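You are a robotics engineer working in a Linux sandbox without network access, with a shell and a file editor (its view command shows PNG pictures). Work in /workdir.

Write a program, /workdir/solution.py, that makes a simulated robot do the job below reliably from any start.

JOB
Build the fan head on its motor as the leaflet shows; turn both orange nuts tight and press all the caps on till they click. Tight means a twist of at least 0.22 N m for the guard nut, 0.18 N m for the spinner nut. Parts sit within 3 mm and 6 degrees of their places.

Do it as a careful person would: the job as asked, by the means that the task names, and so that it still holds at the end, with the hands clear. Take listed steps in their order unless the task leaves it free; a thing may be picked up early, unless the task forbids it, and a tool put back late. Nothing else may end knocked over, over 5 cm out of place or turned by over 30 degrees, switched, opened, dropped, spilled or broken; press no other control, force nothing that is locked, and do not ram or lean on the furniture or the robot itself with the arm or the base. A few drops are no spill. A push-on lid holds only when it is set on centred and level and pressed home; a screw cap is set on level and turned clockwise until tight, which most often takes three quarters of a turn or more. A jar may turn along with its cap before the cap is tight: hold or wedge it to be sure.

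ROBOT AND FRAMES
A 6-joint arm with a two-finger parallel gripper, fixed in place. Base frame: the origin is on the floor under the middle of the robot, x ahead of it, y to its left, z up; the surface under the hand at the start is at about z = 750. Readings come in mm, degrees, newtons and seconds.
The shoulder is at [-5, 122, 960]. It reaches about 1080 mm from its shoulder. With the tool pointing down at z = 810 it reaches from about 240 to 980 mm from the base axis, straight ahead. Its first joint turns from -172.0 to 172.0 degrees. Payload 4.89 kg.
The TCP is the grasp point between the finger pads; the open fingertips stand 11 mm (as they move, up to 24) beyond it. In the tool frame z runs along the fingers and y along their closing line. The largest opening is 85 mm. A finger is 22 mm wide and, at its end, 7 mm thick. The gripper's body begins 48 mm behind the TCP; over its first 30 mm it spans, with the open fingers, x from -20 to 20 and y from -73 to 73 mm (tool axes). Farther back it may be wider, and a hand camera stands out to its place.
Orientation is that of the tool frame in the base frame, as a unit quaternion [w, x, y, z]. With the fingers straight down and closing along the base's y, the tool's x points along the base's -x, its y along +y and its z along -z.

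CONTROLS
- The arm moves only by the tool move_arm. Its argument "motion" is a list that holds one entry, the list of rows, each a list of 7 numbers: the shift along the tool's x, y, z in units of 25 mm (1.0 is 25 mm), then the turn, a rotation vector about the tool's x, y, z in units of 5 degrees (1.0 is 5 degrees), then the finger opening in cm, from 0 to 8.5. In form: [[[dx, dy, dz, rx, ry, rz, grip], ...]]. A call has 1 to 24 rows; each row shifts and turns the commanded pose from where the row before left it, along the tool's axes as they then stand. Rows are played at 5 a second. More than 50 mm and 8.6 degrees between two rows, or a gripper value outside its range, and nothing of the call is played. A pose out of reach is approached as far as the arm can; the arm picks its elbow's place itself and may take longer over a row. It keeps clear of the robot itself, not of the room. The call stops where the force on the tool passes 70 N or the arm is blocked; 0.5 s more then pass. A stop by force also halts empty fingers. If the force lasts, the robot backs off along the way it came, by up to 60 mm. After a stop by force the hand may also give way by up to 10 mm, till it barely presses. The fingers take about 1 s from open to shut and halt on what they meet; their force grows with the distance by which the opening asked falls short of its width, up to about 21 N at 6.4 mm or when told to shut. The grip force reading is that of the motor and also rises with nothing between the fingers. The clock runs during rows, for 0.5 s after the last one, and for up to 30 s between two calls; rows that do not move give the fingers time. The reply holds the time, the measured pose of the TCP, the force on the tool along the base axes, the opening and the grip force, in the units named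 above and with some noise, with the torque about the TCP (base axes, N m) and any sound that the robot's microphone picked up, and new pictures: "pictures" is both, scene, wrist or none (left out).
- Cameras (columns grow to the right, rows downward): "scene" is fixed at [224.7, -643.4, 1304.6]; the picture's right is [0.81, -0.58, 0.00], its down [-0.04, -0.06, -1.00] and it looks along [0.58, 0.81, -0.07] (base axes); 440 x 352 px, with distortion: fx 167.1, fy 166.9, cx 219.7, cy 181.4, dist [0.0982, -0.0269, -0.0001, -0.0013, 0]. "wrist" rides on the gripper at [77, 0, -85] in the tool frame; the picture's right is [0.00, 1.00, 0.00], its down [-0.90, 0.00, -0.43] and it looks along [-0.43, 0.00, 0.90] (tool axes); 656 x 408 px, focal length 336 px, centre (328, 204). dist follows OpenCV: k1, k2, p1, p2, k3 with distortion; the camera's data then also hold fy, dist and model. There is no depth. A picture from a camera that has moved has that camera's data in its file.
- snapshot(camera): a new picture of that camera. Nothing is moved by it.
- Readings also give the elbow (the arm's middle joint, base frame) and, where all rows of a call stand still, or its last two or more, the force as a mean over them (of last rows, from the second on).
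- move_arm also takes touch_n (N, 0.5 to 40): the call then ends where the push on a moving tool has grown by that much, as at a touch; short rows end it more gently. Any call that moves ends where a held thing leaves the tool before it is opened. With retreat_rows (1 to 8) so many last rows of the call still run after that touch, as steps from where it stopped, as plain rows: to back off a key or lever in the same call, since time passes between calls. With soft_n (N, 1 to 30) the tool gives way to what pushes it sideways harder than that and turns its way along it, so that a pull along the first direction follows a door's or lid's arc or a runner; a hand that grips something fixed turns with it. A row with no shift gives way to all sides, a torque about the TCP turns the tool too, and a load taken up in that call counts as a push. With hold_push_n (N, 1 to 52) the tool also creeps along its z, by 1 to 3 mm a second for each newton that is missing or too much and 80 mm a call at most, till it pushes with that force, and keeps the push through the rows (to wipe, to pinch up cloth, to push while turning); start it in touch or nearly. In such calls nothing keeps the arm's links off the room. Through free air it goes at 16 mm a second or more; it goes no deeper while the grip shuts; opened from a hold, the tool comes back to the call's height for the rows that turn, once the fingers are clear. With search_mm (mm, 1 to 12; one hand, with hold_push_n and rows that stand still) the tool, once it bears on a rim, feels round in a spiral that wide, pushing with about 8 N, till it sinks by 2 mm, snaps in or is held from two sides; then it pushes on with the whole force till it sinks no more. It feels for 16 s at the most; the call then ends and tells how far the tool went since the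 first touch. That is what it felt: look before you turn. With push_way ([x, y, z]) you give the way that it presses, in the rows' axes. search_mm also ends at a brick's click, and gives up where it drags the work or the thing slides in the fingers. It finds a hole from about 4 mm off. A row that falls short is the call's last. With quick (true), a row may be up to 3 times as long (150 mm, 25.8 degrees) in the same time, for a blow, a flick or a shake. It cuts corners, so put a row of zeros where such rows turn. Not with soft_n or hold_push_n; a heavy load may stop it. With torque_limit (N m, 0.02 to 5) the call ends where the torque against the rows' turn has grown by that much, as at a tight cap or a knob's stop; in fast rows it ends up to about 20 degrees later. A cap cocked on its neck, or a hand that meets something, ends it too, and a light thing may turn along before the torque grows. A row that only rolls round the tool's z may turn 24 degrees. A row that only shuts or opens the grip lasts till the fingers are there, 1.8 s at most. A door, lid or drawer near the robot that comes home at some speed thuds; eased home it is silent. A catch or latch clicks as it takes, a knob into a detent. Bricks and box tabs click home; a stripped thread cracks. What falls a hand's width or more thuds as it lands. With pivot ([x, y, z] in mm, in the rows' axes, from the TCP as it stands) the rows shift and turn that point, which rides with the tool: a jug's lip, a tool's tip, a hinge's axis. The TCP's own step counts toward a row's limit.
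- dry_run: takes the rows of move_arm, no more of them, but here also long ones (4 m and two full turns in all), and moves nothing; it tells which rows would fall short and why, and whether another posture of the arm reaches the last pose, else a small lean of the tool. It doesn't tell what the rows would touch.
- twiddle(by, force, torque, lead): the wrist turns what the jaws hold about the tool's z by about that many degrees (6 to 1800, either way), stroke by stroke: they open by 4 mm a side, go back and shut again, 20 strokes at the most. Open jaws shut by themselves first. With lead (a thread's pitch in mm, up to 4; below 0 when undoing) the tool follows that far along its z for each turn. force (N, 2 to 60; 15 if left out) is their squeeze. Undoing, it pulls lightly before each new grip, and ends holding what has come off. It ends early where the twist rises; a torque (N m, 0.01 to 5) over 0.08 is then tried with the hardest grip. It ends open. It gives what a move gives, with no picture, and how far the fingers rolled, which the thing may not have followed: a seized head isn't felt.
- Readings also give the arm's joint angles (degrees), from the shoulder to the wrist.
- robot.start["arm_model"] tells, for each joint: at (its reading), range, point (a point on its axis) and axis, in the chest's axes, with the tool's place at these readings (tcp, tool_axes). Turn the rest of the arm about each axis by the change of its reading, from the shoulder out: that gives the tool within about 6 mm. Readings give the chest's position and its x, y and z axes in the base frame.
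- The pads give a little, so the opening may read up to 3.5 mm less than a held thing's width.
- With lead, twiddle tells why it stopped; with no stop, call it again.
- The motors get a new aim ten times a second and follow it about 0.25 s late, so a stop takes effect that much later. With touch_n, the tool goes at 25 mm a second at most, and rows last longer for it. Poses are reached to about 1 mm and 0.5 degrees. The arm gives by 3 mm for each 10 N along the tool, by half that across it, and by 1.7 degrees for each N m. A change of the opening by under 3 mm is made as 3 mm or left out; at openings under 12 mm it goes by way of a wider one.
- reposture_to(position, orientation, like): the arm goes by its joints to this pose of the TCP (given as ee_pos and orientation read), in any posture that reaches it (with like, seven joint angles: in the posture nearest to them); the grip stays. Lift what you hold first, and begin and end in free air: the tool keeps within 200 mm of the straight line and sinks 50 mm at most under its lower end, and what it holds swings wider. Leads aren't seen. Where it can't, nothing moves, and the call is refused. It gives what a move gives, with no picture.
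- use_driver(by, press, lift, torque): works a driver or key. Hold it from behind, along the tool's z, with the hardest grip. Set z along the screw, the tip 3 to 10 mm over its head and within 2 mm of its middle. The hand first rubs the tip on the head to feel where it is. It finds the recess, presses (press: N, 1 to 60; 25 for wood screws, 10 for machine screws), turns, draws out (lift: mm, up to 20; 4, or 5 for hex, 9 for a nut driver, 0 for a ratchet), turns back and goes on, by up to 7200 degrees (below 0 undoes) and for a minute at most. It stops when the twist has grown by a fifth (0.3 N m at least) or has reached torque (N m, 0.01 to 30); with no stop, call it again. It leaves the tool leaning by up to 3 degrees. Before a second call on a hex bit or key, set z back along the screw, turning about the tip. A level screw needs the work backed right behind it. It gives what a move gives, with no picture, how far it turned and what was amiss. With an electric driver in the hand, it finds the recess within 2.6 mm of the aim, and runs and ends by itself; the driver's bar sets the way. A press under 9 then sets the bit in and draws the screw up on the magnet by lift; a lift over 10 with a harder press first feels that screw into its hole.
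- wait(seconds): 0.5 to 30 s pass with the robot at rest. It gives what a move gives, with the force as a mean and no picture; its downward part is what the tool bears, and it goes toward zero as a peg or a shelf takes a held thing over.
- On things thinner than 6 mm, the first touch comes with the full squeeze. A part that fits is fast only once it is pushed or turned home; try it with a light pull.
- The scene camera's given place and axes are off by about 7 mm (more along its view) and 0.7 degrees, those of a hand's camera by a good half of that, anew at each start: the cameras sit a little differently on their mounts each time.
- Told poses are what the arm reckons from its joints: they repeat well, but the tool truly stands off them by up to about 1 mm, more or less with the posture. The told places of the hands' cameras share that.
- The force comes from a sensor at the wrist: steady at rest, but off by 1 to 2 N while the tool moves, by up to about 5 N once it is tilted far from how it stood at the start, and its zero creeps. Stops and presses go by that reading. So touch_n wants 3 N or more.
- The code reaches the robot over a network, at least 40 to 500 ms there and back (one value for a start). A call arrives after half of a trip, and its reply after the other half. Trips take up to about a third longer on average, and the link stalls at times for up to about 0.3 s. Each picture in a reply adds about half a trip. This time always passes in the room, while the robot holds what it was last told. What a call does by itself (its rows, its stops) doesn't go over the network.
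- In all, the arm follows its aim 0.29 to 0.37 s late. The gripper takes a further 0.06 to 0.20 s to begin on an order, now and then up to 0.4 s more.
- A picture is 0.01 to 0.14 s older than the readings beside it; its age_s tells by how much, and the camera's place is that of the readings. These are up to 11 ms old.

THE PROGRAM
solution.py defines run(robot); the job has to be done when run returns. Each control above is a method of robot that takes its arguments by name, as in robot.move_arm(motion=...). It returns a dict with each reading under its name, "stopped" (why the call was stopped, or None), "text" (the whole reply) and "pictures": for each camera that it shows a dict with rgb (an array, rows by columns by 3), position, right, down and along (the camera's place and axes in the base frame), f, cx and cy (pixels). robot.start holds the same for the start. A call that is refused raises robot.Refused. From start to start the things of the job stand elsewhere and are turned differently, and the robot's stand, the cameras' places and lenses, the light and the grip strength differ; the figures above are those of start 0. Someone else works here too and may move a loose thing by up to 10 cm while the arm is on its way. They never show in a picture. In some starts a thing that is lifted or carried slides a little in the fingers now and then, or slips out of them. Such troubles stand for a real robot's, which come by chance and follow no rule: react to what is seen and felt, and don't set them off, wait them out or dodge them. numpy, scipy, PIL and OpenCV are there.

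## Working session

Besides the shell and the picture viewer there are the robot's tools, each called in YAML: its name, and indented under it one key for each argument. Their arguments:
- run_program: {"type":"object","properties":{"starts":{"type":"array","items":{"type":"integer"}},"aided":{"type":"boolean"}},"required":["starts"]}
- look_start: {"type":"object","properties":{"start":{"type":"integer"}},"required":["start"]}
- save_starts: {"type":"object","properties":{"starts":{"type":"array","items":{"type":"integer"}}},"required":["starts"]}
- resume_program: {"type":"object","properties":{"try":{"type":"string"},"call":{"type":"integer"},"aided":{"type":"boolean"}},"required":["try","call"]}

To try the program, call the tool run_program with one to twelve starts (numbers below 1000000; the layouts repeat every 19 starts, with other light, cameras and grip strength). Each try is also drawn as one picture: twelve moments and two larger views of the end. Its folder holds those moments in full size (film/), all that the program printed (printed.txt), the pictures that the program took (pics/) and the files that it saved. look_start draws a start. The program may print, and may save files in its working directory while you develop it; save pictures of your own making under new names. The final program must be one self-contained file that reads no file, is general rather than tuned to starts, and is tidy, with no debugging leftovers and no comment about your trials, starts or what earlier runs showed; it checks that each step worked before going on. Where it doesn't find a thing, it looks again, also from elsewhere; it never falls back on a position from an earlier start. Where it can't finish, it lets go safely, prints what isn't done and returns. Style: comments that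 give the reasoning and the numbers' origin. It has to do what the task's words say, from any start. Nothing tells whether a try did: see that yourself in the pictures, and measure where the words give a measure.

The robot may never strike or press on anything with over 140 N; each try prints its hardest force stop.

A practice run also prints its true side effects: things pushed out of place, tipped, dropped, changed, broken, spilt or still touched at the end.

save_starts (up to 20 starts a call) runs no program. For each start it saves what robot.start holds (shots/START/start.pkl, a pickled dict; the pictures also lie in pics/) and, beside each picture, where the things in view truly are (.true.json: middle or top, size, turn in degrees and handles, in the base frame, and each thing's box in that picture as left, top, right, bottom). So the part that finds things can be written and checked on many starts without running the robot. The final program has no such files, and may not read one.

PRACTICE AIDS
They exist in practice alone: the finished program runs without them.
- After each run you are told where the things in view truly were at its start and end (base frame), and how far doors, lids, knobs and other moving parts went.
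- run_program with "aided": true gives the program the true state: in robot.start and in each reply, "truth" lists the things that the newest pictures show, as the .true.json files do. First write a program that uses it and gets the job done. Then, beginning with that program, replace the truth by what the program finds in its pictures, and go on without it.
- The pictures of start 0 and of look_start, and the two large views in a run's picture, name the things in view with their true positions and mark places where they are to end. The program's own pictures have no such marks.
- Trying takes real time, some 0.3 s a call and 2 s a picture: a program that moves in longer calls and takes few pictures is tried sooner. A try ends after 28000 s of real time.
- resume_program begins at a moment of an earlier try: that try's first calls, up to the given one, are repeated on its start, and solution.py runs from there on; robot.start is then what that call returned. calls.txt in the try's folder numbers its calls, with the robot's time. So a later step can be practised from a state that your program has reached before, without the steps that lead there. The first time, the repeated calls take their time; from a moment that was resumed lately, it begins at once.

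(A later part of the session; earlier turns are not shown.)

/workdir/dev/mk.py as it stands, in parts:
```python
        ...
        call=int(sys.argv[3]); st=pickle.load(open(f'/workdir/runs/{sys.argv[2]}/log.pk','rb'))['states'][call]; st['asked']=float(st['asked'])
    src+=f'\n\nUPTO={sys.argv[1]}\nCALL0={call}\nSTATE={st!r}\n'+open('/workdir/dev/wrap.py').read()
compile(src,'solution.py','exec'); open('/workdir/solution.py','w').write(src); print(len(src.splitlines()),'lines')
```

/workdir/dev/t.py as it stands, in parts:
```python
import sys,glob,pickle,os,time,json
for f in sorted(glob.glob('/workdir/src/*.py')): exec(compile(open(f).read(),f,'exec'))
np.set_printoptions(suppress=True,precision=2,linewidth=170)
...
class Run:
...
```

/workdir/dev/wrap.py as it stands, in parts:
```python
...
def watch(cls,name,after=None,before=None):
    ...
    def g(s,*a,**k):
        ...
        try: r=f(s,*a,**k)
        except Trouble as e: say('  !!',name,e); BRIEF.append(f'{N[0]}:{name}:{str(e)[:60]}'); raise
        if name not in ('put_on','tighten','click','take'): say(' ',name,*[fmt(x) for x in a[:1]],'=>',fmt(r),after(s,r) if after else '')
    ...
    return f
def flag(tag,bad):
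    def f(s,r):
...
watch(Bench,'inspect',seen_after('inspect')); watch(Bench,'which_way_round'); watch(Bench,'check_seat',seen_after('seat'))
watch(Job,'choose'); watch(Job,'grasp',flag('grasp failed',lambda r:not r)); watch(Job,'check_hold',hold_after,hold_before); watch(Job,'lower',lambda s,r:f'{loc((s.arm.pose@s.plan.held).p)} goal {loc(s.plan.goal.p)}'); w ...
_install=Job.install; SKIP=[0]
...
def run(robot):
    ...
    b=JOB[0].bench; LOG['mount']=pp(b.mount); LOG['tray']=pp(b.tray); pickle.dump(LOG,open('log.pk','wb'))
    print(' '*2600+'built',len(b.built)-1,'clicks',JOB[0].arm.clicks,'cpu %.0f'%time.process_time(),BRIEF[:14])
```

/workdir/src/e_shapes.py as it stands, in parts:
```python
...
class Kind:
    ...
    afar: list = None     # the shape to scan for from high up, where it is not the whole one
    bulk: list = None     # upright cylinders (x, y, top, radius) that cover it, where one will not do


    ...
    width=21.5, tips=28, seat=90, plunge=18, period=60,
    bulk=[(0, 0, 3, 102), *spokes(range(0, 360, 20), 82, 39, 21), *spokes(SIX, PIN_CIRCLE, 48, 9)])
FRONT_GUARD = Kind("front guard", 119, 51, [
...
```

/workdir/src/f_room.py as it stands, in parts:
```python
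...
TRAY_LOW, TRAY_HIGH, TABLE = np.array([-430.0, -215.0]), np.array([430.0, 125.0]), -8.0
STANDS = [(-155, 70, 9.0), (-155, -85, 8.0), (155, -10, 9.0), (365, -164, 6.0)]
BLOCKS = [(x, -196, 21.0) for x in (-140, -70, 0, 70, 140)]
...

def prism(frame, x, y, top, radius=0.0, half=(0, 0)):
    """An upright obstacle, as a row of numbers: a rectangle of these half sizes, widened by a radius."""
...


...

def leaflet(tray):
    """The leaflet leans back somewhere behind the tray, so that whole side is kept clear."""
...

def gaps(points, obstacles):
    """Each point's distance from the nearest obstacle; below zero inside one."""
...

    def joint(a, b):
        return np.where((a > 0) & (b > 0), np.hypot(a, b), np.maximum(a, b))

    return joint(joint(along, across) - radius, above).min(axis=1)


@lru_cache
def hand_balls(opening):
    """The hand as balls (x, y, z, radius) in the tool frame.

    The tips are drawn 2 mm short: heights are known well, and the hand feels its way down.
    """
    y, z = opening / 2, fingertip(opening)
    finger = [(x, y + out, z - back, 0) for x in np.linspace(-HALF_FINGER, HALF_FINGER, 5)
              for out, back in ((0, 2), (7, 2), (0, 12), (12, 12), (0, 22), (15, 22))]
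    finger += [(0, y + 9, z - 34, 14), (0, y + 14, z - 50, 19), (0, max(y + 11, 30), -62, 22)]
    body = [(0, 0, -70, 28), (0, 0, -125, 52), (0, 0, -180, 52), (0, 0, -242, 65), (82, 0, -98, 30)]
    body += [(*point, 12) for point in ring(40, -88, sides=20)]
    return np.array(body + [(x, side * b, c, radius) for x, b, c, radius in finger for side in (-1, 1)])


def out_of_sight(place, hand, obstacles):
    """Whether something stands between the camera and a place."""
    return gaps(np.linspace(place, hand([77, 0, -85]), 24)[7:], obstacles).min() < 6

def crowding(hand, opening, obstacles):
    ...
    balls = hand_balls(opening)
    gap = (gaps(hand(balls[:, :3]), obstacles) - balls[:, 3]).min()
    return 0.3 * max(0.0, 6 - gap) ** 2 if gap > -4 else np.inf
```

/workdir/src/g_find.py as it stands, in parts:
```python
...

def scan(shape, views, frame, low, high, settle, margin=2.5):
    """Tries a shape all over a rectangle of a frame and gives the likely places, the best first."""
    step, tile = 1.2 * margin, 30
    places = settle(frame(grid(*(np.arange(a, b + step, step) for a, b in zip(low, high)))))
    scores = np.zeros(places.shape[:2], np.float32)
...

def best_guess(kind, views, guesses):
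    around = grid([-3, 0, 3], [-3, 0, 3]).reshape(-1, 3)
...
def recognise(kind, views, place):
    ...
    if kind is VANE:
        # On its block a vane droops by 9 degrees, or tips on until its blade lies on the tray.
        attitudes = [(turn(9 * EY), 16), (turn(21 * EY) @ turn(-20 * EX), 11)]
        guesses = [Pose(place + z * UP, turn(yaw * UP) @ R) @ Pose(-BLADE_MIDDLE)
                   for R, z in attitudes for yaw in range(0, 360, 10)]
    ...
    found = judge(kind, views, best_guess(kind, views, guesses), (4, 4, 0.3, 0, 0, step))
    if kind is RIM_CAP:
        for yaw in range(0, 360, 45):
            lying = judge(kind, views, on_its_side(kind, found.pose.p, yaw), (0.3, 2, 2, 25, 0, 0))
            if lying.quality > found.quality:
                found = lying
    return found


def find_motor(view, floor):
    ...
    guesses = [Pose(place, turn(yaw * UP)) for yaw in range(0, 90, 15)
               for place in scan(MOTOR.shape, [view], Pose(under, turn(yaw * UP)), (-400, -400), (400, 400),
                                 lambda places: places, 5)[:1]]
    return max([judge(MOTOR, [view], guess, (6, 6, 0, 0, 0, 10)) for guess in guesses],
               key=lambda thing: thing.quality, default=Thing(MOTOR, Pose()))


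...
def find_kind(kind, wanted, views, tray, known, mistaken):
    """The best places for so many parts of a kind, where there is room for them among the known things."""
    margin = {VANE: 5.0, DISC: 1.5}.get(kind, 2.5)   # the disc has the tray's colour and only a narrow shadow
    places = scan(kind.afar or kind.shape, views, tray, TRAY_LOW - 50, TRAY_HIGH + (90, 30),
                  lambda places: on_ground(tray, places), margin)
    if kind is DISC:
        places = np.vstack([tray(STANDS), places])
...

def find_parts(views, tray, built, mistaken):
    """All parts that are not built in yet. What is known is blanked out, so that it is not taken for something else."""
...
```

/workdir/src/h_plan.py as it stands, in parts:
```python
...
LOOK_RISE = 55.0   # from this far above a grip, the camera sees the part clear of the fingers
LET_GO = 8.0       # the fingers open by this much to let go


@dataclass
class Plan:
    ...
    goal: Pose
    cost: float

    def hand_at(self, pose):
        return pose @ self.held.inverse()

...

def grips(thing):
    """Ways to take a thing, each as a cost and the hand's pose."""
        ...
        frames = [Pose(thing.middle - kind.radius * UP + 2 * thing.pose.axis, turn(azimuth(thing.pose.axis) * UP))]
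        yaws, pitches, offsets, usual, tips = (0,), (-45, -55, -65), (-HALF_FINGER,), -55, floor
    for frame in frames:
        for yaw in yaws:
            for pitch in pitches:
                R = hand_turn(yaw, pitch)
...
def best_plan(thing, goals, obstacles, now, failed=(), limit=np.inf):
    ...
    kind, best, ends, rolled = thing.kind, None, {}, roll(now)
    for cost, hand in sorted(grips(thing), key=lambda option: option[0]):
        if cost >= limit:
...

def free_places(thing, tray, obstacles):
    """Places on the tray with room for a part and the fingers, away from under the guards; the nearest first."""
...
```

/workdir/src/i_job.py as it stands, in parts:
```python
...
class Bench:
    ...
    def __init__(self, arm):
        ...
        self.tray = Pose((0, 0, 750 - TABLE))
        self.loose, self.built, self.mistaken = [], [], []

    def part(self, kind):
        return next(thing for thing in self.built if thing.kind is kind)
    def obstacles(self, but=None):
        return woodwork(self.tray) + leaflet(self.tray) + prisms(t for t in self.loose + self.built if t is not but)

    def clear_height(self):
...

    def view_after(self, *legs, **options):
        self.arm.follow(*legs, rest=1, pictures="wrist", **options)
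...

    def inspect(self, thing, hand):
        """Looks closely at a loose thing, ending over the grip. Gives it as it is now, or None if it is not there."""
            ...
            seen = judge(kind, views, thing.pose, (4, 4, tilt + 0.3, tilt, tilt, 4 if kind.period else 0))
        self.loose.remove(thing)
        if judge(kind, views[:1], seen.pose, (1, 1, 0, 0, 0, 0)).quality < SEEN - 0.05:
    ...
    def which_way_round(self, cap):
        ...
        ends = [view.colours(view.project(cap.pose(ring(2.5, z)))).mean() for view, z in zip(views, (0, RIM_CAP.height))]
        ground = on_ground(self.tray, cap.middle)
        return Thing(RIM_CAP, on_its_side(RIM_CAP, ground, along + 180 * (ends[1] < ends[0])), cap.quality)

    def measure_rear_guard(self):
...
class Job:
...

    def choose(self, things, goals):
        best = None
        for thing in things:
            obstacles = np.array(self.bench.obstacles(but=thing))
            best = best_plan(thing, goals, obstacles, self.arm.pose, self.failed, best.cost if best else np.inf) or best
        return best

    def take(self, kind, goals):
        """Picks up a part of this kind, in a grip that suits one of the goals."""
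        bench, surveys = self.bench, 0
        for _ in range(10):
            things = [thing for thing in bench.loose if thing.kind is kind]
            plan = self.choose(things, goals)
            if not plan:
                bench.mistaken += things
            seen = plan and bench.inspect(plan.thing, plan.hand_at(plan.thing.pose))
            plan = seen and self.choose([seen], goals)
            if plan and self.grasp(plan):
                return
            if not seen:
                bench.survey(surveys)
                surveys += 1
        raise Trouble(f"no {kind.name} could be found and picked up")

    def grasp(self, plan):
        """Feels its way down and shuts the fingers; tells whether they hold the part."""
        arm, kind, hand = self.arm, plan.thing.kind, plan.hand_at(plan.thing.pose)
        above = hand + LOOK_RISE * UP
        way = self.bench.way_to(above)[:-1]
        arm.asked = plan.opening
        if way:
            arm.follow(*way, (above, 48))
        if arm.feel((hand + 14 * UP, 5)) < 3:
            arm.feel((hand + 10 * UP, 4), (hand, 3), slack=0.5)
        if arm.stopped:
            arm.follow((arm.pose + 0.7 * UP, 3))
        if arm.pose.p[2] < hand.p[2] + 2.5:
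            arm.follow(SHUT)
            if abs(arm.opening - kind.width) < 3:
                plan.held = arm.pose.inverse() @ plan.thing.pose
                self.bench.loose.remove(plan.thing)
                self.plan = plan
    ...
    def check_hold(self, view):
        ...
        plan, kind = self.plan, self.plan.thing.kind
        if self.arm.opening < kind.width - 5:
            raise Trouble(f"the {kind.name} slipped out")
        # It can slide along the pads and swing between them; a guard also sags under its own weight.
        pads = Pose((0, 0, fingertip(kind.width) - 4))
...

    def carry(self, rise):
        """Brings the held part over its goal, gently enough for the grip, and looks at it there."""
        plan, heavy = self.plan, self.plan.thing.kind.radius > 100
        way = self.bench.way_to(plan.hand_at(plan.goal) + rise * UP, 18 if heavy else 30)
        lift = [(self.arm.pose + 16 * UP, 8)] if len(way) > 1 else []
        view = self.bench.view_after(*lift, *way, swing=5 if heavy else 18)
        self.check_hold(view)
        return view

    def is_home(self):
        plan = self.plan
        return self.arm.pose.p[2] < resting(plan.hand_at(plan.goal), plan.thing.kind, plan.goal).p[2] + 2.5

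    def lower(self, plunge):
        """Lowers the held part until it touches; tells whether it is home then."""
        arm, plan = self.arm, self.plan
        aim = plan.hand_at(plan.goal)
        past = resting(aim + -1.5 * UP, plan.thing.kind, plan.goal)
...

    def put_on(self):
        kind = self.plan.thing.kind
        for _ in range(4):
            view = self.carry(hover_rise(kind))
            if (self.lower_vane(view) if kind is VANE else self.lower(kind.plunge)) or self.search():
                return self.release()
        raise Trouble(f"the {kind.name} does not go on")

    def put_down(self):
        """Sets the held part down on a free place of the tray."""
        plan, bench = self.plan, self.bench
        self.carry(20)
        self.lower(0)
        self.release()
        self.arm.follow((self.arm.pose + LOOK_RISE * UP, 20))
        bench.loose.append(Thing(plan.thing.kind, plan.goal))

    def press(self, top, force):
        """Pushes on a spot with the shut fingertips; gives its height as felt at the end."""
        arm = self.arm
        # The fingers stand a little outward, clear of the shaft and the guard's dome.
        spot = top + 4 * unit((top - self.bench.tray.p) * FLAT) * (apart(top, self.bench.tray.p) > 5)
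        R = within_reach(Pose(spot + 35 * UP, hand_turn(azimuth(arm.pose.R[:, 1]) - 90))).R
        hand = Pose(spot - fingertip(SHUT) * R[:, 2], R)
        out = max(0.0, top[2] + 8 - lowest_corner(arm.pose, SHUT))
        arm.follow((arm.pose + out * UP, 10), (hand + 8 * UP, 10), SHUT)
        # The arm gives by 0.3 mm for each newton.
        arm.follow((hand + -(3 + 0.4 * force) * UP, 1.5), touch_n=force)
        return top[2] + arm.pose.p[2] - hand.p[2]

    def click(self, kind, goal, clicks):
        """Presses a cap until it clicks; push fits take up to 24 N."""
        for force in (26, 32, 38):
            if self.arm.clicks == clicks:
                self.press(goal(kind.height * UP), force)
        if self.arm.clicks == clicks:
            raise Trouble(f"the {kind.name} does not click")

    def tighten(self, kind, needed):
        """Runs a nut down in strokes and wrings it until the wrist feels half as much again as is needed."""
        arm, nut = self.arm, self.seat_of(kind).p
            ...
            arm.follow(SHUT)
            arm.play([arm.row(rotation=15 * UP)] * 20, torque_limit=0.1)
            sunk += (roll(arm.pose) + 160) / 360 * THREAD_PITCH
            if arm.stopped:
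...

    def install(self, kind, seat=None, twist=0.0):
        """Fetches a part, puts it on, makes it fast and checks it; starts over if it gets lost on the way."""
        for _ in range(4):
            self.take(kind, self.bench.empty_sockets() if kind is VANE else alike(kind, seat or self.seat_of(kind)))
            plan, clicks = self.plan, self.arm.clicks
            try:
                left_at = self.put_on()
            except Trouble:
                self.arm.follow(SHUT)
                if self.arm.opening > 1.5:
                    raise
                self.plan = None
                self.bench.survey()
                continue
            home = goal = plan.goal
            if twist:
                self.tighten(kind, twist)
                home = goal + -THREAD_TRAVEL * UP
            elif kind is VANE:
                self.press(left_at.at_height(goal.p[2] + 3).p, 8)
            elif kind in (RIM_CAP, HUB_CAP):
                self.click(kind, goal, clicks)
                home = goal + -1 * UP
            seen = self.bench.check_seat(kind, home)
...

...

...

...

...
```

```bash
cd /workdir && grep -l crack runs/017*/printed.txt; cat > tmp/e.py <<'E'
exec(open('/workdir/dev/ed.py').read())
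def span(f,a,b):
    s=open('/workdir/'+f).read(); i=s.index(a); return s[i:s.index(b,i)] if b else s[i:]
def swap(f,a,b,new): sub(f,span(f,a,b),new)
# shapes
sub('src/e_shapes.py',"bulk=[(0, 0, 3, 102), *spokes(range(0, 360, 20), 82, 39, 21), *spokes(SIX, PIN_CIRCLE, 48, 9)])","bulk=[(0, 0, 3, 102), (0, 0, 7, 10, 91), (0, 0, 13, 5, 96), (0, 0, 39, 2, 99.7), *spokes(SIX, PIN_CIRCLE, 48, 9)])")
sub('src/e_shapes.py',"# upright cylinders (x, y, top, radius) that cover it, where one will not do","# upright cylinders and hoops (see prism) that cover it, where one cylinder will not do")
# room
swap('src/f_room.py','def prism(','def leaflet','''def prism(frame, x, y, top, radius=0.0, hoop=0.0, half=(0, 0)):
    """An upright obstacle, as a row of numbers: a point, a hoop or a rectangle, widened by a radius."""
    return [*frame([x, y, top]), *heading(frame.yaw)[:2], *half, hoop, radius]


def woodwork(tray):
    """The tray's rim, the stands, the washer's two rails and the vanes' blocks with their fins."""
    (x, y), (long, wide) = TRAY_MIDDLE, TRAY_HIGH - TRAY_MIDDLE - 3
    rows = [prism(tray, x, y + side * wide, 4.5, 3, half=(long, 0)) for side in (-1, 1)]
    rows += [prism(tray, x + side * long, y, 4.5, 3, half=(0, wide)) for side in (-1, 1)]
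    rows += [prism(tray, *stand, 5) for stand in STANDS] + [prism(tray, *STANDS[0], half=(12, 25))]
    for x, y, top in BLOCKS:
        rows += [prism(tray, x, y, top, half=(11, 11)), prism(tray, x, y + 17, top - 4, half=(1.5, 7))]
    return rows


def ground(tray):
    """The table and the tray's floor, drawn 3 mm low since the fingertips are meant to come close to them."""
    return [prism(tray, 0, 0, TABLE - 3, 2000), prism(tray, *TRAY_MIDDLE, -3, half=TRAY_HIGH - TRAY_MIDDLE)]


''')
sub('src/f_room.py',"STANDS = [","TRAY_MIDDLE = (TRAY_LOW + TRAY_HIGH) / 2\nSTANDS = [")
swap('src/f_room.py','def gaps(','@lru_cache','''def joint(a, b):
    """The distance from a body that is bounded two ways, given the distance each way."""
    return np.where((a > 0) & (b > 0), np.hypot(a, b), np.maximum(a, b))


def sideways(points, obstacles):
    """Each point's distance from each obstacle as seen from above; below zero inside it."""
    x, y, _, cos, sin, long, wide, hoop, radius = np.transpose(obstacles)
    dx, dy = points[..., 0, None] - x, points[..., 1, None] - y
    core = joint(np.abs(dx * cos + dy * sin) - long, np.abs(dy * cos - dx * sin) - wide)
    return np.where(hoop > 0, np.abs(core - hoop), core) - radius


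def gaps(points, obstacles):
    """Each point's distance from the nearest obstacle."""
    return joint(sideways(points, obstacles), points[..., 2, None] - np.transpose(obstacles)[2]).min(axis=-1)


def tops(points, obstacles, within=0.0):
    """The height of the highest obstacle within so far of each point."""
    return np.where(sideways(points, obstacles) < within, np.transpose(obstacles)[2], 0).max(axis=-1)


''')
sub('src/f_room.py','''    gap = (gaps(hand(balls[:, :3]), obstacles) - balls[:, 3]).min()
''','''    gap = (gaps(np.vstack([hand(balls[:, :3]), wrist(hand)[1]]), obstacles) - np.append(balls[:, 3], 55)).min()
''')
open('/workdir/src/f_room.py','a').write('''

def passing_heights(places, balls, turns, obstacles):
    """How high the TCP has to be at each place for balls that ride with the tool to clear all by 15 mm.

    This holds for each of the tool's orientations in turns, and while it swings about the vertical.
    """
    reaches = [(norm(offset[:2]) + radius + 15, radius + 15 - offset[2])
               for R in turns for offset, radius in zip(balls[:, :3] @ R.T, balls[:, 3])]
    return np.max([tops(places, obstacles, out) + down for out, down in reaches], axis=0)
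''')
# find
sub('src/g_find.py','''        # On its block a vane droops by 9 degrees, or tips on until its blade lies on the tray.
        attitudes = [(turn(9 * EY), 16), (turn(21 * EY) @ turn(-20 * EX), 11)]
''','''        # On its block a vane droops by 9 degrees, or tips on until its blade meets the tray; off it, it lies flat.
        attitudes = [(turn(9 * EY), 16), (turn(21 * EY) @ turn(-20 * EX), 11), (turn(5 * EY) @ turn(-20 * EX), 3)]
''')
sub('src/g_find.py','''    if kind is RIM_CAP:
        for yaw in range(0, 360, 45):
            lying = judge(kind, views, on_its_side(kind, found.pose.p, yaw), (0.3, 2, 2, 25, 0, 0))
            if lying.quality > found.quality:
                found = lying
    return found
''','''    if kind.height < 1.4 * kind.radius:
        return found
    lying = [on_its_side(kind, found.pose.p, yaw) for yaw in range(0, 360, 45)]
    return likeliest([found] + [judge(kind, views, guess, (0.3, 2, 2, 25, 0, 0)) for guess in lying])


def fit_askew(thing, views):
    """Fits a part again with its height and tilt free, as it may rest on something."""
    tilt = min(15, 400 / thing.kind.radius)
    for share in (1, 0.4):
        leeway = share * np.array([4, 4, 6, tilt, tilt, tilt / 2 if thing.kind.period else 0])
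        thing = judge(thing.kind, views, thing.pose, leeway)
    return thing


def level_or_askew(level, guesses, views):
    """A free fit always gains a little, so a small round part counts as askew only if it gains clearly."""
    askew = likeliest(fit_askew(guess, views) for guess in guesses)
    return askew if level.kind.period in (60, 360) or askew.quality > level.quality + 0.08 else level
''')
sub('src/g_find.py','''def best_guess(''','''def likeliest(things):
    return max(things, key=lambda thing: thing.quality, default=None)


def best_guess(''')
sub('src/g_find.py','''    return max([judge(MOTOR, [view], guess, (6, 6, 0, 0, 0, 10)) for guess in guesses],
               key=lambda thing: thing.quality, default=Thing(MOTOR, Pose()))
''','''    return likeliest(judge(MOTOR, [view], guess, (6, 6, 0, 0, 0, 10)) for guess in guesses) or Thing(MOTOR, Pose())
''')
sub('src/g_find.py','''    margin = {VANE: 5.0, DISC: 1.5}.get(kind, 2.5)   # the disc has the tray's colour and only a narrow shadow
    places = scan(kind.afar or kind.shape, views, tray, TRAY_LOW - 50, TRAY_HIGH + (90, 30),
                  lambda places: on_ground(tray, places), margin)
''','''    places = scan(kind, views, tray, TRAY_LOW - 50, TRAY_HIGH + (90, 30), lambda places: on_ground(tray, places))
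''')
sub('src/g_find.py','''def scan(shape, views, frame, low, high, settle, margin=2.5):
    """Tries a shape all over a rectangle of a frame and gives the likely places, the best first."""
    step, tile = 1.2 * margin, 30
''','''def scan(kind, views, frame, low, high, settle):
    """Tries a shape all over a rectangle of a frame and gives the likely places, the best first."""
    margin = {MOTOR: 5.0, VANE: 5.0, DISC: 1.5}.get(kind, 2.5)   # the disc shows by little more than its narrow shadow
    shape, step, tile = kind.afar or kind.shape, 1.2 * margin, 30
''')
sub('src/g_find.py','''scan(MOTOR.shape, [view], Pose(under, turn(yaw * UP)), (-400, -400), (400, 400),
                                 lambda places: places, 5)[:1]]''','''scan(MOTOR, [view], Pose(under, turn(yaw * UP)), (-400, -400), (400, 400), np.array)[:1]]''')
swap('src/g_find.py','def find_parts',None,'''def blank(views, bodies):
    """Takes what is known out of the pictures, so that it is not taken for something else."""
    for body in bodies:
        for view in views:
            view.hide(body)


def find_parts(views, tray, built, mistaken):
    """All parts that are not built in yet."""
    blank(views, (thing.corners for thing in built))
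    loose = []
    for kind in PARTS:
        wanted = kind.count - sum(thing.kind is kind for thing in built)
        found = find_kind(kind, wanted, views, tray, built + loose, mistaken) if wanted else []
        blank(views, (thing.corners for thing in found))
        if kind is VANE:
            blank(views, (tray(box((x - 12, x + 12), (y - 11, y + 24), (0, top))) for x, y, top in BLOCKS))
        loose += found
    return loose


def find_fallen(kind, place, views, tray, known, mistaken):
    """A part that fell at about this place: it lies on the ground, on a guard or on something else."""
    guards = [thing for thing in known if thing.kind.period == 60]
    parts = [thing for thing in known if thing.kind is not MOTOR and thing not in guards]
    blank(views, (thing.corners for thing in parts if thing.kind is kind))
    supports = ground(tray + 3 * UP) + woodwork(tray) + prisms(guards)
    spots = []
    for under in (supports[:2], supports, supports + prisms(parts)):
        for spot in scan(kind, views, Pose(place), (-150, -150), (150, 150),
                         lambda places: places * FLAT + tops(places, under)[..., None] * UP)[:4]:
            if all(norm(spot - other) > 5 for other in spots):
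                spots.append(spot)
    things = [recognise(kind, views, spot) for spot in spots]
    things = [level_or_askew(thing, [thing], facing(views, thing.middle)) for thing in things]
    found = likeliest(thing for thing in things if all(norm(thing.middle - t.middle) > 7 for t in parts + mistaken))
    return [found] if found and found.quality > SEEN else []
''')
# plan
sub('src/h_plan.py','''    cost: float

''','''    cost: float
    aside: bool = False   # the goal is only a free place, to be gripped anew there

''')
sub('src/h_plan.py','''        yaws, pitches, offsets, usual, tips = (0,), (-45, -55, -65), (-HALF_FINGER,), -55, floor
''','''        yaws, pitches, offsets, usual, tips = (0,), (-45, -55, -65), (-HALF_FINGER,), -55, floor
        if stays_lying:
            yaws, pitches, offsets, usual, tips = (0, 180), (0, -15, 15), (0,), 0, kind.radius - 4.5
''')
sub('src/h_plan.py','def grips(thing):','def grips(thing, stays_lying):')
sub('src/h_plan.py','sorted(grips(thing), key','sorted(grips(thing, Thing(kind, goals[0]).lying), key')
swap('src/h_plan.py','def free_places',None,'''def spare_goals(thing, turns, tray, obstacles):
    """Poses in these orientations at the nearest places on the tray with room for the part and the fingers."""
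    places = tray(grid(*(np.arange(low, high, 15) for low, high in zip(TRAY_LOW, TRAY_HIGH))).reshape(-1, 3))
    taken = [row for row in obstacles if row[2] > tray.p[2]]
    taken += [prism(tray, 0, 0, 10, 150)] + [prism(tray, *stand, 26) for stand in STANDS]
    room = sideways(places, taken).min(axis=1) - apart(thing.corners, thing.middle).max()
    # Beyond 860 mm from the shoulder the hand would soon have to lean.
    costs = 30 * np.maximum(0, 22 - room) + 5 * np.maximum(0, apart(places, SHOULDER) - 860)
    turned = [Thing(thing.kind, Pose(R=R)) for R in turns]
    return [other.pose + (place - other.middle * FLAT - other.corners[:, 2].min() * UP)
            for place in places[np.argsort(costs + apart(places, thing.middle))[:3]] for other in turned]
''')
sub('src/h_plan.py','''LET_GO = 8.0       # the fingers open by this much to let go
''','''LET_GO = 8.0       # the fingers open by this much to let go
UPRIGHT = [turn(yaw * UP) for yaw in range(0, 360, 15)]
''')
# bench
sub('src/i_job.py','''        return woodwork(self.tray) + leaflet(self.tray) + prisms(t for t in self.loose + self.built if t is not but)
''','''        things = prisms(thing for thing in self.loose + self.built if thing is not but)
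        return np.array(ground(self.tray) + woodwork(self.tray) + leaflet(self.tray) + things)
''')
sub('src/i_job.py','''    def view_after(self''','''    def low_way_to(self, pose, load, step):
        """The same with a small part in the fingers, no higher than it takes, so that it cannot fall far."""
        now = self.arm.pose
        balls = np.vstack([hand_balls(load.kind.width), np.pad(load.corners[::5], ((0, 0), (0, 1)))])
        places = np.linspace(now.p, pose.p, 40)
        heights = np.minimum(passing_heights(places, balls, (now.R, pose.R), self.obstacles()), self.clear_height())
        low = max(heights[0], now.p[2] + 20, self.tray.p[2] + 90)   # over any loose part, wherever it may be now
        high = max(heights.max(), low, pose.p[2])
        foot = Pose(places[np.maximum.accumulate(heights) <= low][-1], pose.R)
        corners = [now.at_height(low), foot.at_height(low), foot.at_height(high), pose.at_height(high), pose]
        return [(corner, step) for corner in corners]

    def view_after(self''')
swap('src/i_job.py','    def inspect(self','        self.loose.remove(thing)','''    def look_for_fallen(self, variant=0):
        """Looks from three sides at where a part was last lost."""
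        kind, place = self.lost
        yaws = wrist(Pose(place, FINGERS_DOWN))[2] + (0, 45, -45)[variant % 3] + np.array([110, 0, -110])
        poses = [Pose(place - 80 * heading(yaw), hand_turn(yaw)).at_height(self.clear_height()) for yaw in yaws]
        views = [self.look_from(pose, SHUT) for pose in poses]
        self.loose += find_fallen(kind, place, views, self.tray, self.built + self.loose, self.mistaken)

    def look_again(self, kind, times):
        """Looks for a missing part, each time from elsewhere."""
        if self.lost[0] is not kind:
            self.survey(times)
        elif times % 2:
            self.survey(times // 2)
        else:
            self.look_for_fallen(times // 2)

    def inspect(self, thing, hand):
        """Looks closely at a loose thing, ending over the grip. Gives it as it is now, or None if it is not there."""
        kind = thing.kind
        views = [self.side_view(thing.middle, hand), self.look_from(hand + LOOK_RISE * UP)][::-1]
        level = recognise(kind, views, on_ground(self.tray, thing.middle))
        seen = level_or_askew(level, [level, thing], views)
        if kind is RIM_CAP and seen.lying and seen.quality > SEEN:
            seen = self.which_way_round(seen)
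''')
sub('src/i_job.py','''        ground = on_ground(self.tray, cap.middle)
        return Thing(RIM_CAP, on_its_side(RIM_CAP, ground, along + 180 * (ends[1] < ends[0])), cap.quality)
''','''        other_way = cap.pose @ Pose(RIM_CAP.height * UP, turn(180 * EX))
        return Thing(RIM_CAP, other_way, cap.quality) if ends[1] < ends[0] else cap
''')
sub('src/i_job.py','''        self.loose, self.built, self.mistaken = [], [], []
''','''        self.loose, self.built, self.mistaken = [], [], []
        self.lost = None, None   # the kind of the part that last got away, and where
''')
# job
swap('src/i_job.py','    def choose(self','    def grasp(self','''    def choose(self, things, goals):
        best = None
        for thing in things:
            obstacles = self.bench.obstacles(but=thing)
            best = best_plan(thing, goals, obstacles, self.arm.pose, self.failed, best.cost if best else np.inf) or best
        return best

    def choose_aside(self, things):
        """A plan that stands one of these things up on a free place, or at least lays it crosswise to the arm there."""
        for thing in things:
            across = azimuth(thing.middle - SHOULDER) + 90 - azimuth(thing.pose.axis)
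            for turns in (UPRIGHT, [turn(yaw * UP) @ thing.pose.R for yaw in (across, across + 180)]):
                plan = self.choose([thing], spare_goals(thing, turns, self.bench.tray, self.bench.obstacles(but=thing)))
                if plan:
                    plan.aside = True
                    return plan
        return None

    def take(self, kind, goals):
        """Picks up a part of this kind in a grip that suits one of the goals, by way of a free place if need be."""
        bench, looks = self.bench, 0
        for _ in range(14):
            things = [thing for thing in bench.loose if thing.kind is kind]
            plan = self.choose(things, goals) or self.choose_aside(things)
            if not plan:
                bench.mistaken += things
                bench.loose = [thing for thing in bench.loose if thing not in things]
            seen = plan and bench.inspect(plan.thing, plan.hand_at(plan.thing.pose))
            if not seen:
                bench.look_again(kind, looks)
                looks += 1
                continue
            plan = self.choose([seen], goals) or self.choose_aside([seen])
            if plan and self.grasp(plan):
                if not plan.aside:
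                    return
                self.unless_lost(self.put_down)
        raise Trouble(f"no {kind.name} could be found and picked up")

''')
sub('src/i_job.py','''                plan.held = arm.pose.inverse() @ plan.thing.pose
''','''                # Across the pads the fingers centre the part, wherever the hand came to stand.
                across, plan.held = plan.held.p[1], arm.pose.inverse() @ plan.thing.pose
                plan.held.p[1] = across
''')
sub('src/i_job.py','''        if self.arm.opening < kind.width - 5:
            raise Trouble(f"the {kind.name} slipped out")
''','')
swap('src/i_job.py','    def carry(self','    def lower(self','''    def carry(self, rise):
        """Brings the held part over its goal, gently enough for the grip, and takes a picture there."""
        plan, bench, now = self.plan, self.bench, self.arm.pose
        over, lift = plan.hand_at(plan.goal) + rise * UP, (now + 16 * UP, 8)
        if norm(over.p - now.p) < rise + 15:
            return bench.view_after((now.at_height(over.p[2]), 10), (over, 10), swing=5)
        if plan.thing.kind.period == 60:
            return bench.view_after(lift, *bench.way_to(over, 18), swing=5)
        return bench.view_after(lift, *bench.low_way_to(over, Thing(plan.thing.kind, plan.held), 30), swing=18)

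    def is_home(self):
        """Whether the held part has gone down all the way, and onto its seat rather than beside it."""
        plan, now = self.plan, self.arm.pose
        end = resting(plan.hand_at(plan.goal), plan.thing.kind, plan.goal)
        return now.p[2] < end.p[2] + 2.5 and apart(now.p, end.p) < 7

''')
swap('src/i_job.py','    def put_on(self','    def press(self','''    def put_on(self):
        """Sets the held part on its seat and gives its pose; one that will not go on is put aside instead."""
        kind = self.plan.thing.kind
        for _ in range(4):
            view = self.carry(hover_rise(kind))
            if abs(self.arm.opening - kind.width) > 4:
                break
            self.check_hold(view)
            if (self.lower_vane(view) if kind is VANE else self.lower(kind.plunge)) or self.search():
                return self.release()
        return self.put_aside()

    def put_down(self):
        """Sets the held part down at its goal on the tray."""
        plan = self.plan
        self.carry(25)
        self.lower(12)
        self.release()
        self.arm.follow((self.arm.pose + LOOK_RISE * UP, 20))
        self.bench.loose.append(Thing(plan.thing.kind, plan.goal))

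    def put_aside(self):
        """Sets the held part down on a free place that suits the grip."""
        plan, obstacles, rolled = self.plan, self.bench.obstacles(), roll(self.arm.pose)
        goals = spare_goals(plan.thing, UPRIGHT, self.bench.tray, obstacles) + [plan.thing.pose]
        ends = placings(plan.thing.kind, plan.held, goals, obstacles)
        end = min(ends, key=lambda end: end[0] + abs(end[1] - rolled) / 200, default=None)
        plan.goal = end[2] @ plan.held if end else plan.thing.pose
        self.put_down()

    def unless_lost(self, action):
        """Does something with the held part. If the part slips out meanwhile, looks where it fell and gives None."""
        kind = self.plan.thing.kind
        try:
            return action()
        except Trouble:
            self.arm.follow(SHUT)
            if self.arm.opening > 1.5:
                raise
        self.plan, self.bench.lost = None, (kind, self.arm.pose.p)
        return self.bench.look_for_fallen()

''')
swap('src/i_job.py','    def click(self','    def tighten(self','''    def click(self, top, clicks):
        """Presses a cap until it clicks, unless it is not felt; push fits take up to 24 N."""
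        for force in (26, 32, 38):
            if self.arm.clicks > clicks or self.press(top, force) < top[2] - 4:
                break
        return self.arm.clicks > clicks

''')
sub('src/i_job.py','''            arm.play([arm.row(rotation=15 * UP)] * 20, torque_limit=0.1)
''','''            rows = 15 if sunk < THREAD_TRAVEL - 1.5 else 36   # slowly near the end, as a stop comes 0.3 s late
            arm.play([arm.row(rotation=300 / rows * UP)] * rows, torque_limit=0.1)
''')
swap('src/i_job.py','    def install(self','    def fit_vanes','''    def install(self, kind, seat=None, twist=0.0):
        """Fetches a part, puts it on, makes it fast and checks it; starts over if it gets lost on the way."""
        bench = self.bench
        for _ in range(6):
            self.take(kind, bench.empty_sockets() if kind is VANE else alike(kind, seat or self.seat_of(kind)))
            plan, clicks = self.plan, self.arm.clicks
            left_at = self.unless_lost(self.put_on)
            if not left_at:
                continue
            home, clicked = plan.goal, False
            if twist:
                self.tighten(kind, twist)
                home += -THREAD_TRAVEL * UP
            elif kind is VANE:
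                self.press(left_at.at_height(home.p[2] + 3).p, 8)
            elif kind in (RIM_CAP, HUB_CAP):
                clicked = self.click(home(kind.height * UP), clicks)
                home += -1 * UP
            seen = bench.check_seat(kind, home)
            if seen or clicked:
                return bench.built.append(seen or Thing(kind, home))
            if twist:
                raise Trouble(f"the {kind.name} is tight but not down on its seat")
            bench.lost = kind, home.p
            bench.look_for_fallen()
        raise Trouble(f"the {kind.name} does not stay in its place")

    def prepare(self):
        """Finds everything, and moves the parts aside that the rear guard would bar the way to."""
        bench = self.bench
        bench.measure_motor()
        bench.survey()
        guard = prisms([Thing(REAR_GUARD, self.seat_of(REAR_GUARD))])
        for kind in (GUARD_NUT, SPINNER, HUB):
            for thing in [thing for thing in bench.loose if thing.kind is kind]:
                goals, obstacles = alike(kind, self.seat_of(kind)), np.vstack([bench.obstacles(but=thing), guard])
                if apart(thing.middle, bench.tray.p) < 148 or not best_plan(thing, goals, obstacles, self.arm.pose, limit=7):
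                    self.take(kind, spare_goals(thing, UPRIGHT, bench.tray, obstacles))
                    self.unless_lost(self.put_down)

''')
swap('src/i_job.py','            thing = self.plan.thing\n            place = free','        self.arm.follow(min(WIDE','''            self.put_aside()
''')
sub('dev/wrap.py',"watch(Job,'choose');","watch(Job,'choose'); watch(Job,'put_down',lambda s,r:BRIEF.append(f'{N[0]}:put down {s.bench.loose[-1].kind.name}') or fmt(s.bench.loose[-1])); watch(Bench,'look_for_fallen',fallen_after,fallen_before);")
sub('dev/wrap.py',"def flag(tag,bad):","""def fallen_before(s,*a): s.n0=len(s.loose); LOG['ev'].append((N[0],'fallen',(s.lost[0].name,s.lost[1].tolist()),[pt(t) for t in s.built+s.loose],[pt(t) for t in s.mistaken]))
def fallen_after(s,r):
    T=[(loc(x['centre']).round().tolist(),x['tilt']) for x in s.arm.reply.get('truth') or [] if x['name'].endswith(s.lost[0].name) and all(norm(x['centre']-t.middle)>20 for t in s.built+s.loose[:s.n0] if t.kind is s.lost[0])]
    return f'true {T} '+' '.join(fmt(t) for t in s.loose[s.n0:])
def flag(tag,bad):""")
sub('dev/wrap.py',"_mrg=","""_carry=Job.carry; _play=Arm.play; DROP=[None]; RNG=[None]; DROPPED=set()
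def carry(s,rise):
    RNG[0]=RNG[0] or np.random.default_rng(int(abs(s.bench.mount.p.sum())*1e6)+CALL0); n=len(s.bench.built)
    if n not in DROPPED and RNG[0].random()<SLIP: DROP[0]=int(RNG[0].integers(3,19))
    DROPPED.add(n); return _carry(s,rise)
def play(s,rows,**k):
    if DROP[0] is None: return _play(s,rows,**k)
    n,DROP[0]=min(DROP[0],len(rows)-2),None; w=min(8.5,s.opening/10+2)
    _play(s,rows[:n]+[r[:6]+[w] for r in rows[n:n+3]]); say('DROP row',n,loc(s.pose.p)); s.stopped='dropped'
Job.carry=carry; Arm.play=play
_mrg=""")
sub('dev/wrap.py',"BRIEF.append(f'{N[0]}:{name}:{str(e)[:60]}')","BRIEF.append(f'{N[0]}:'+('DROP '+s.plan.thing.kind.name if 'dropped' in str(e) else 'SLIP '+s.plan.thing.kind.name+str(e)[22:30] if 'held thing' in str(e) else f'{name}:{str(e)[:60]}'))")
sub('dev/wrap.py',"BRIEF[:14]","[b for b in BRIEF if 'DROP' not in b][-12:]")
sub('dev/mk.py',"UPTO={sys.argv[1]}","SLIP={os.environ.get(\"SLIP\",0)}\\nUPTO={sys.argv[1]}")
sub('dev/mk.py',"import sys,","import os,sys,")
E
python tmp/e.py && cat >> dev/ed.py <<'E'
def span(f,a,b):
    s=open('/workdir/'+f).read(); i=s.index(a); return s[i:s.index(b,i)] if b else s[i:]
def swap(f,a,b,new): sub(f,span(f,a,b),new)
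E
python dev/mk.py 30 && cat > dev/tinsp.py <<'E'
exec(open('/workdir/dev/t.py').read())
S={}
for d in sys.argv[1:]:
    r=Run(d)
    for e in r.log['ev']:
        if e[1]!='inspect': continue
        t=ut(e[2]); n=e[0]-2*(t.lying); views=[r.view(n),r.view(n-1)]; t0=time.time()
        level=recognise(t.kind,views,on_ground(r.tray,t.middle)); a=likeliest(fit_askew(g,views) for g in (level,t))
        s=a if t.kind.period in (60,360) else level
        S.setdefault(t.kind.name,[]).append([a.quality-level.quality,norm(s.middle-t.middle),abs(slope(s.pose.axis)-slope(t.pose.axis)),time.time()-t0])
for k,a in S.items(): a=np.array(a); print(k.ljust(13),len(a),'gain',np.sort(a[:,0])[-3:],'moved',np.sort(a[:,1])[-2:],'tilt',np.sort(a[:,2])[-2:],'t %.1f'%a[:,3].mean())
E
python dev/tinsp.py 017_start{0,1,3,4,5,6,8,9,13,18}
```

```text
1641 lines
rear guard    10 gain [0.01 0.02 0.02] moved [0.03 0.23] tilt [0.01 0.17] t 0.7
guard washer  10 gain [0.02 0.02 0.04] moved [0.06 0.16] tilt [0. 0.] t 0.1
guard nut     11 gain [0.01 0.02 0.02] moved [0.04 0.07] tilt [0. 0.] t 0.1
drive collar  10 gain [0.03 0.04 0.07] moved [0.1  0.26] tilt [0. 0.] t 0.1
vane hub      13 gain [0.02 0.04 0.04] moved [0.09 0.1 ] tilt [0. 0.] t 0.3
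vane          51 gain [0.01 0.01 0.01] moved [0.48 0.52] tilt [0.14 0.15] t 0.2
clamp disc    10 gain [0.05 0.05 0.07] moved [0.02 0.03] tilt [0. 0.] t 0.1
spinner nut   15 gain [0.03 0.04 0.04] moved [0.04 0.09] tilt [0. 0.] t 0.1
front guard   11 gain [0.02 0.02 0.29] moved [0.06 0.11] tilt [0.01 0.03] t 0.5
rim cap       64 gain [0.03 0.04 0.05] moved [2.42 2.84] tilt [0. 0.] t 0.2
hub cap       7 gain [0.02 0.03 0.03] moved [0.02 0.04] tilt [0. 0.] t 0.1
```

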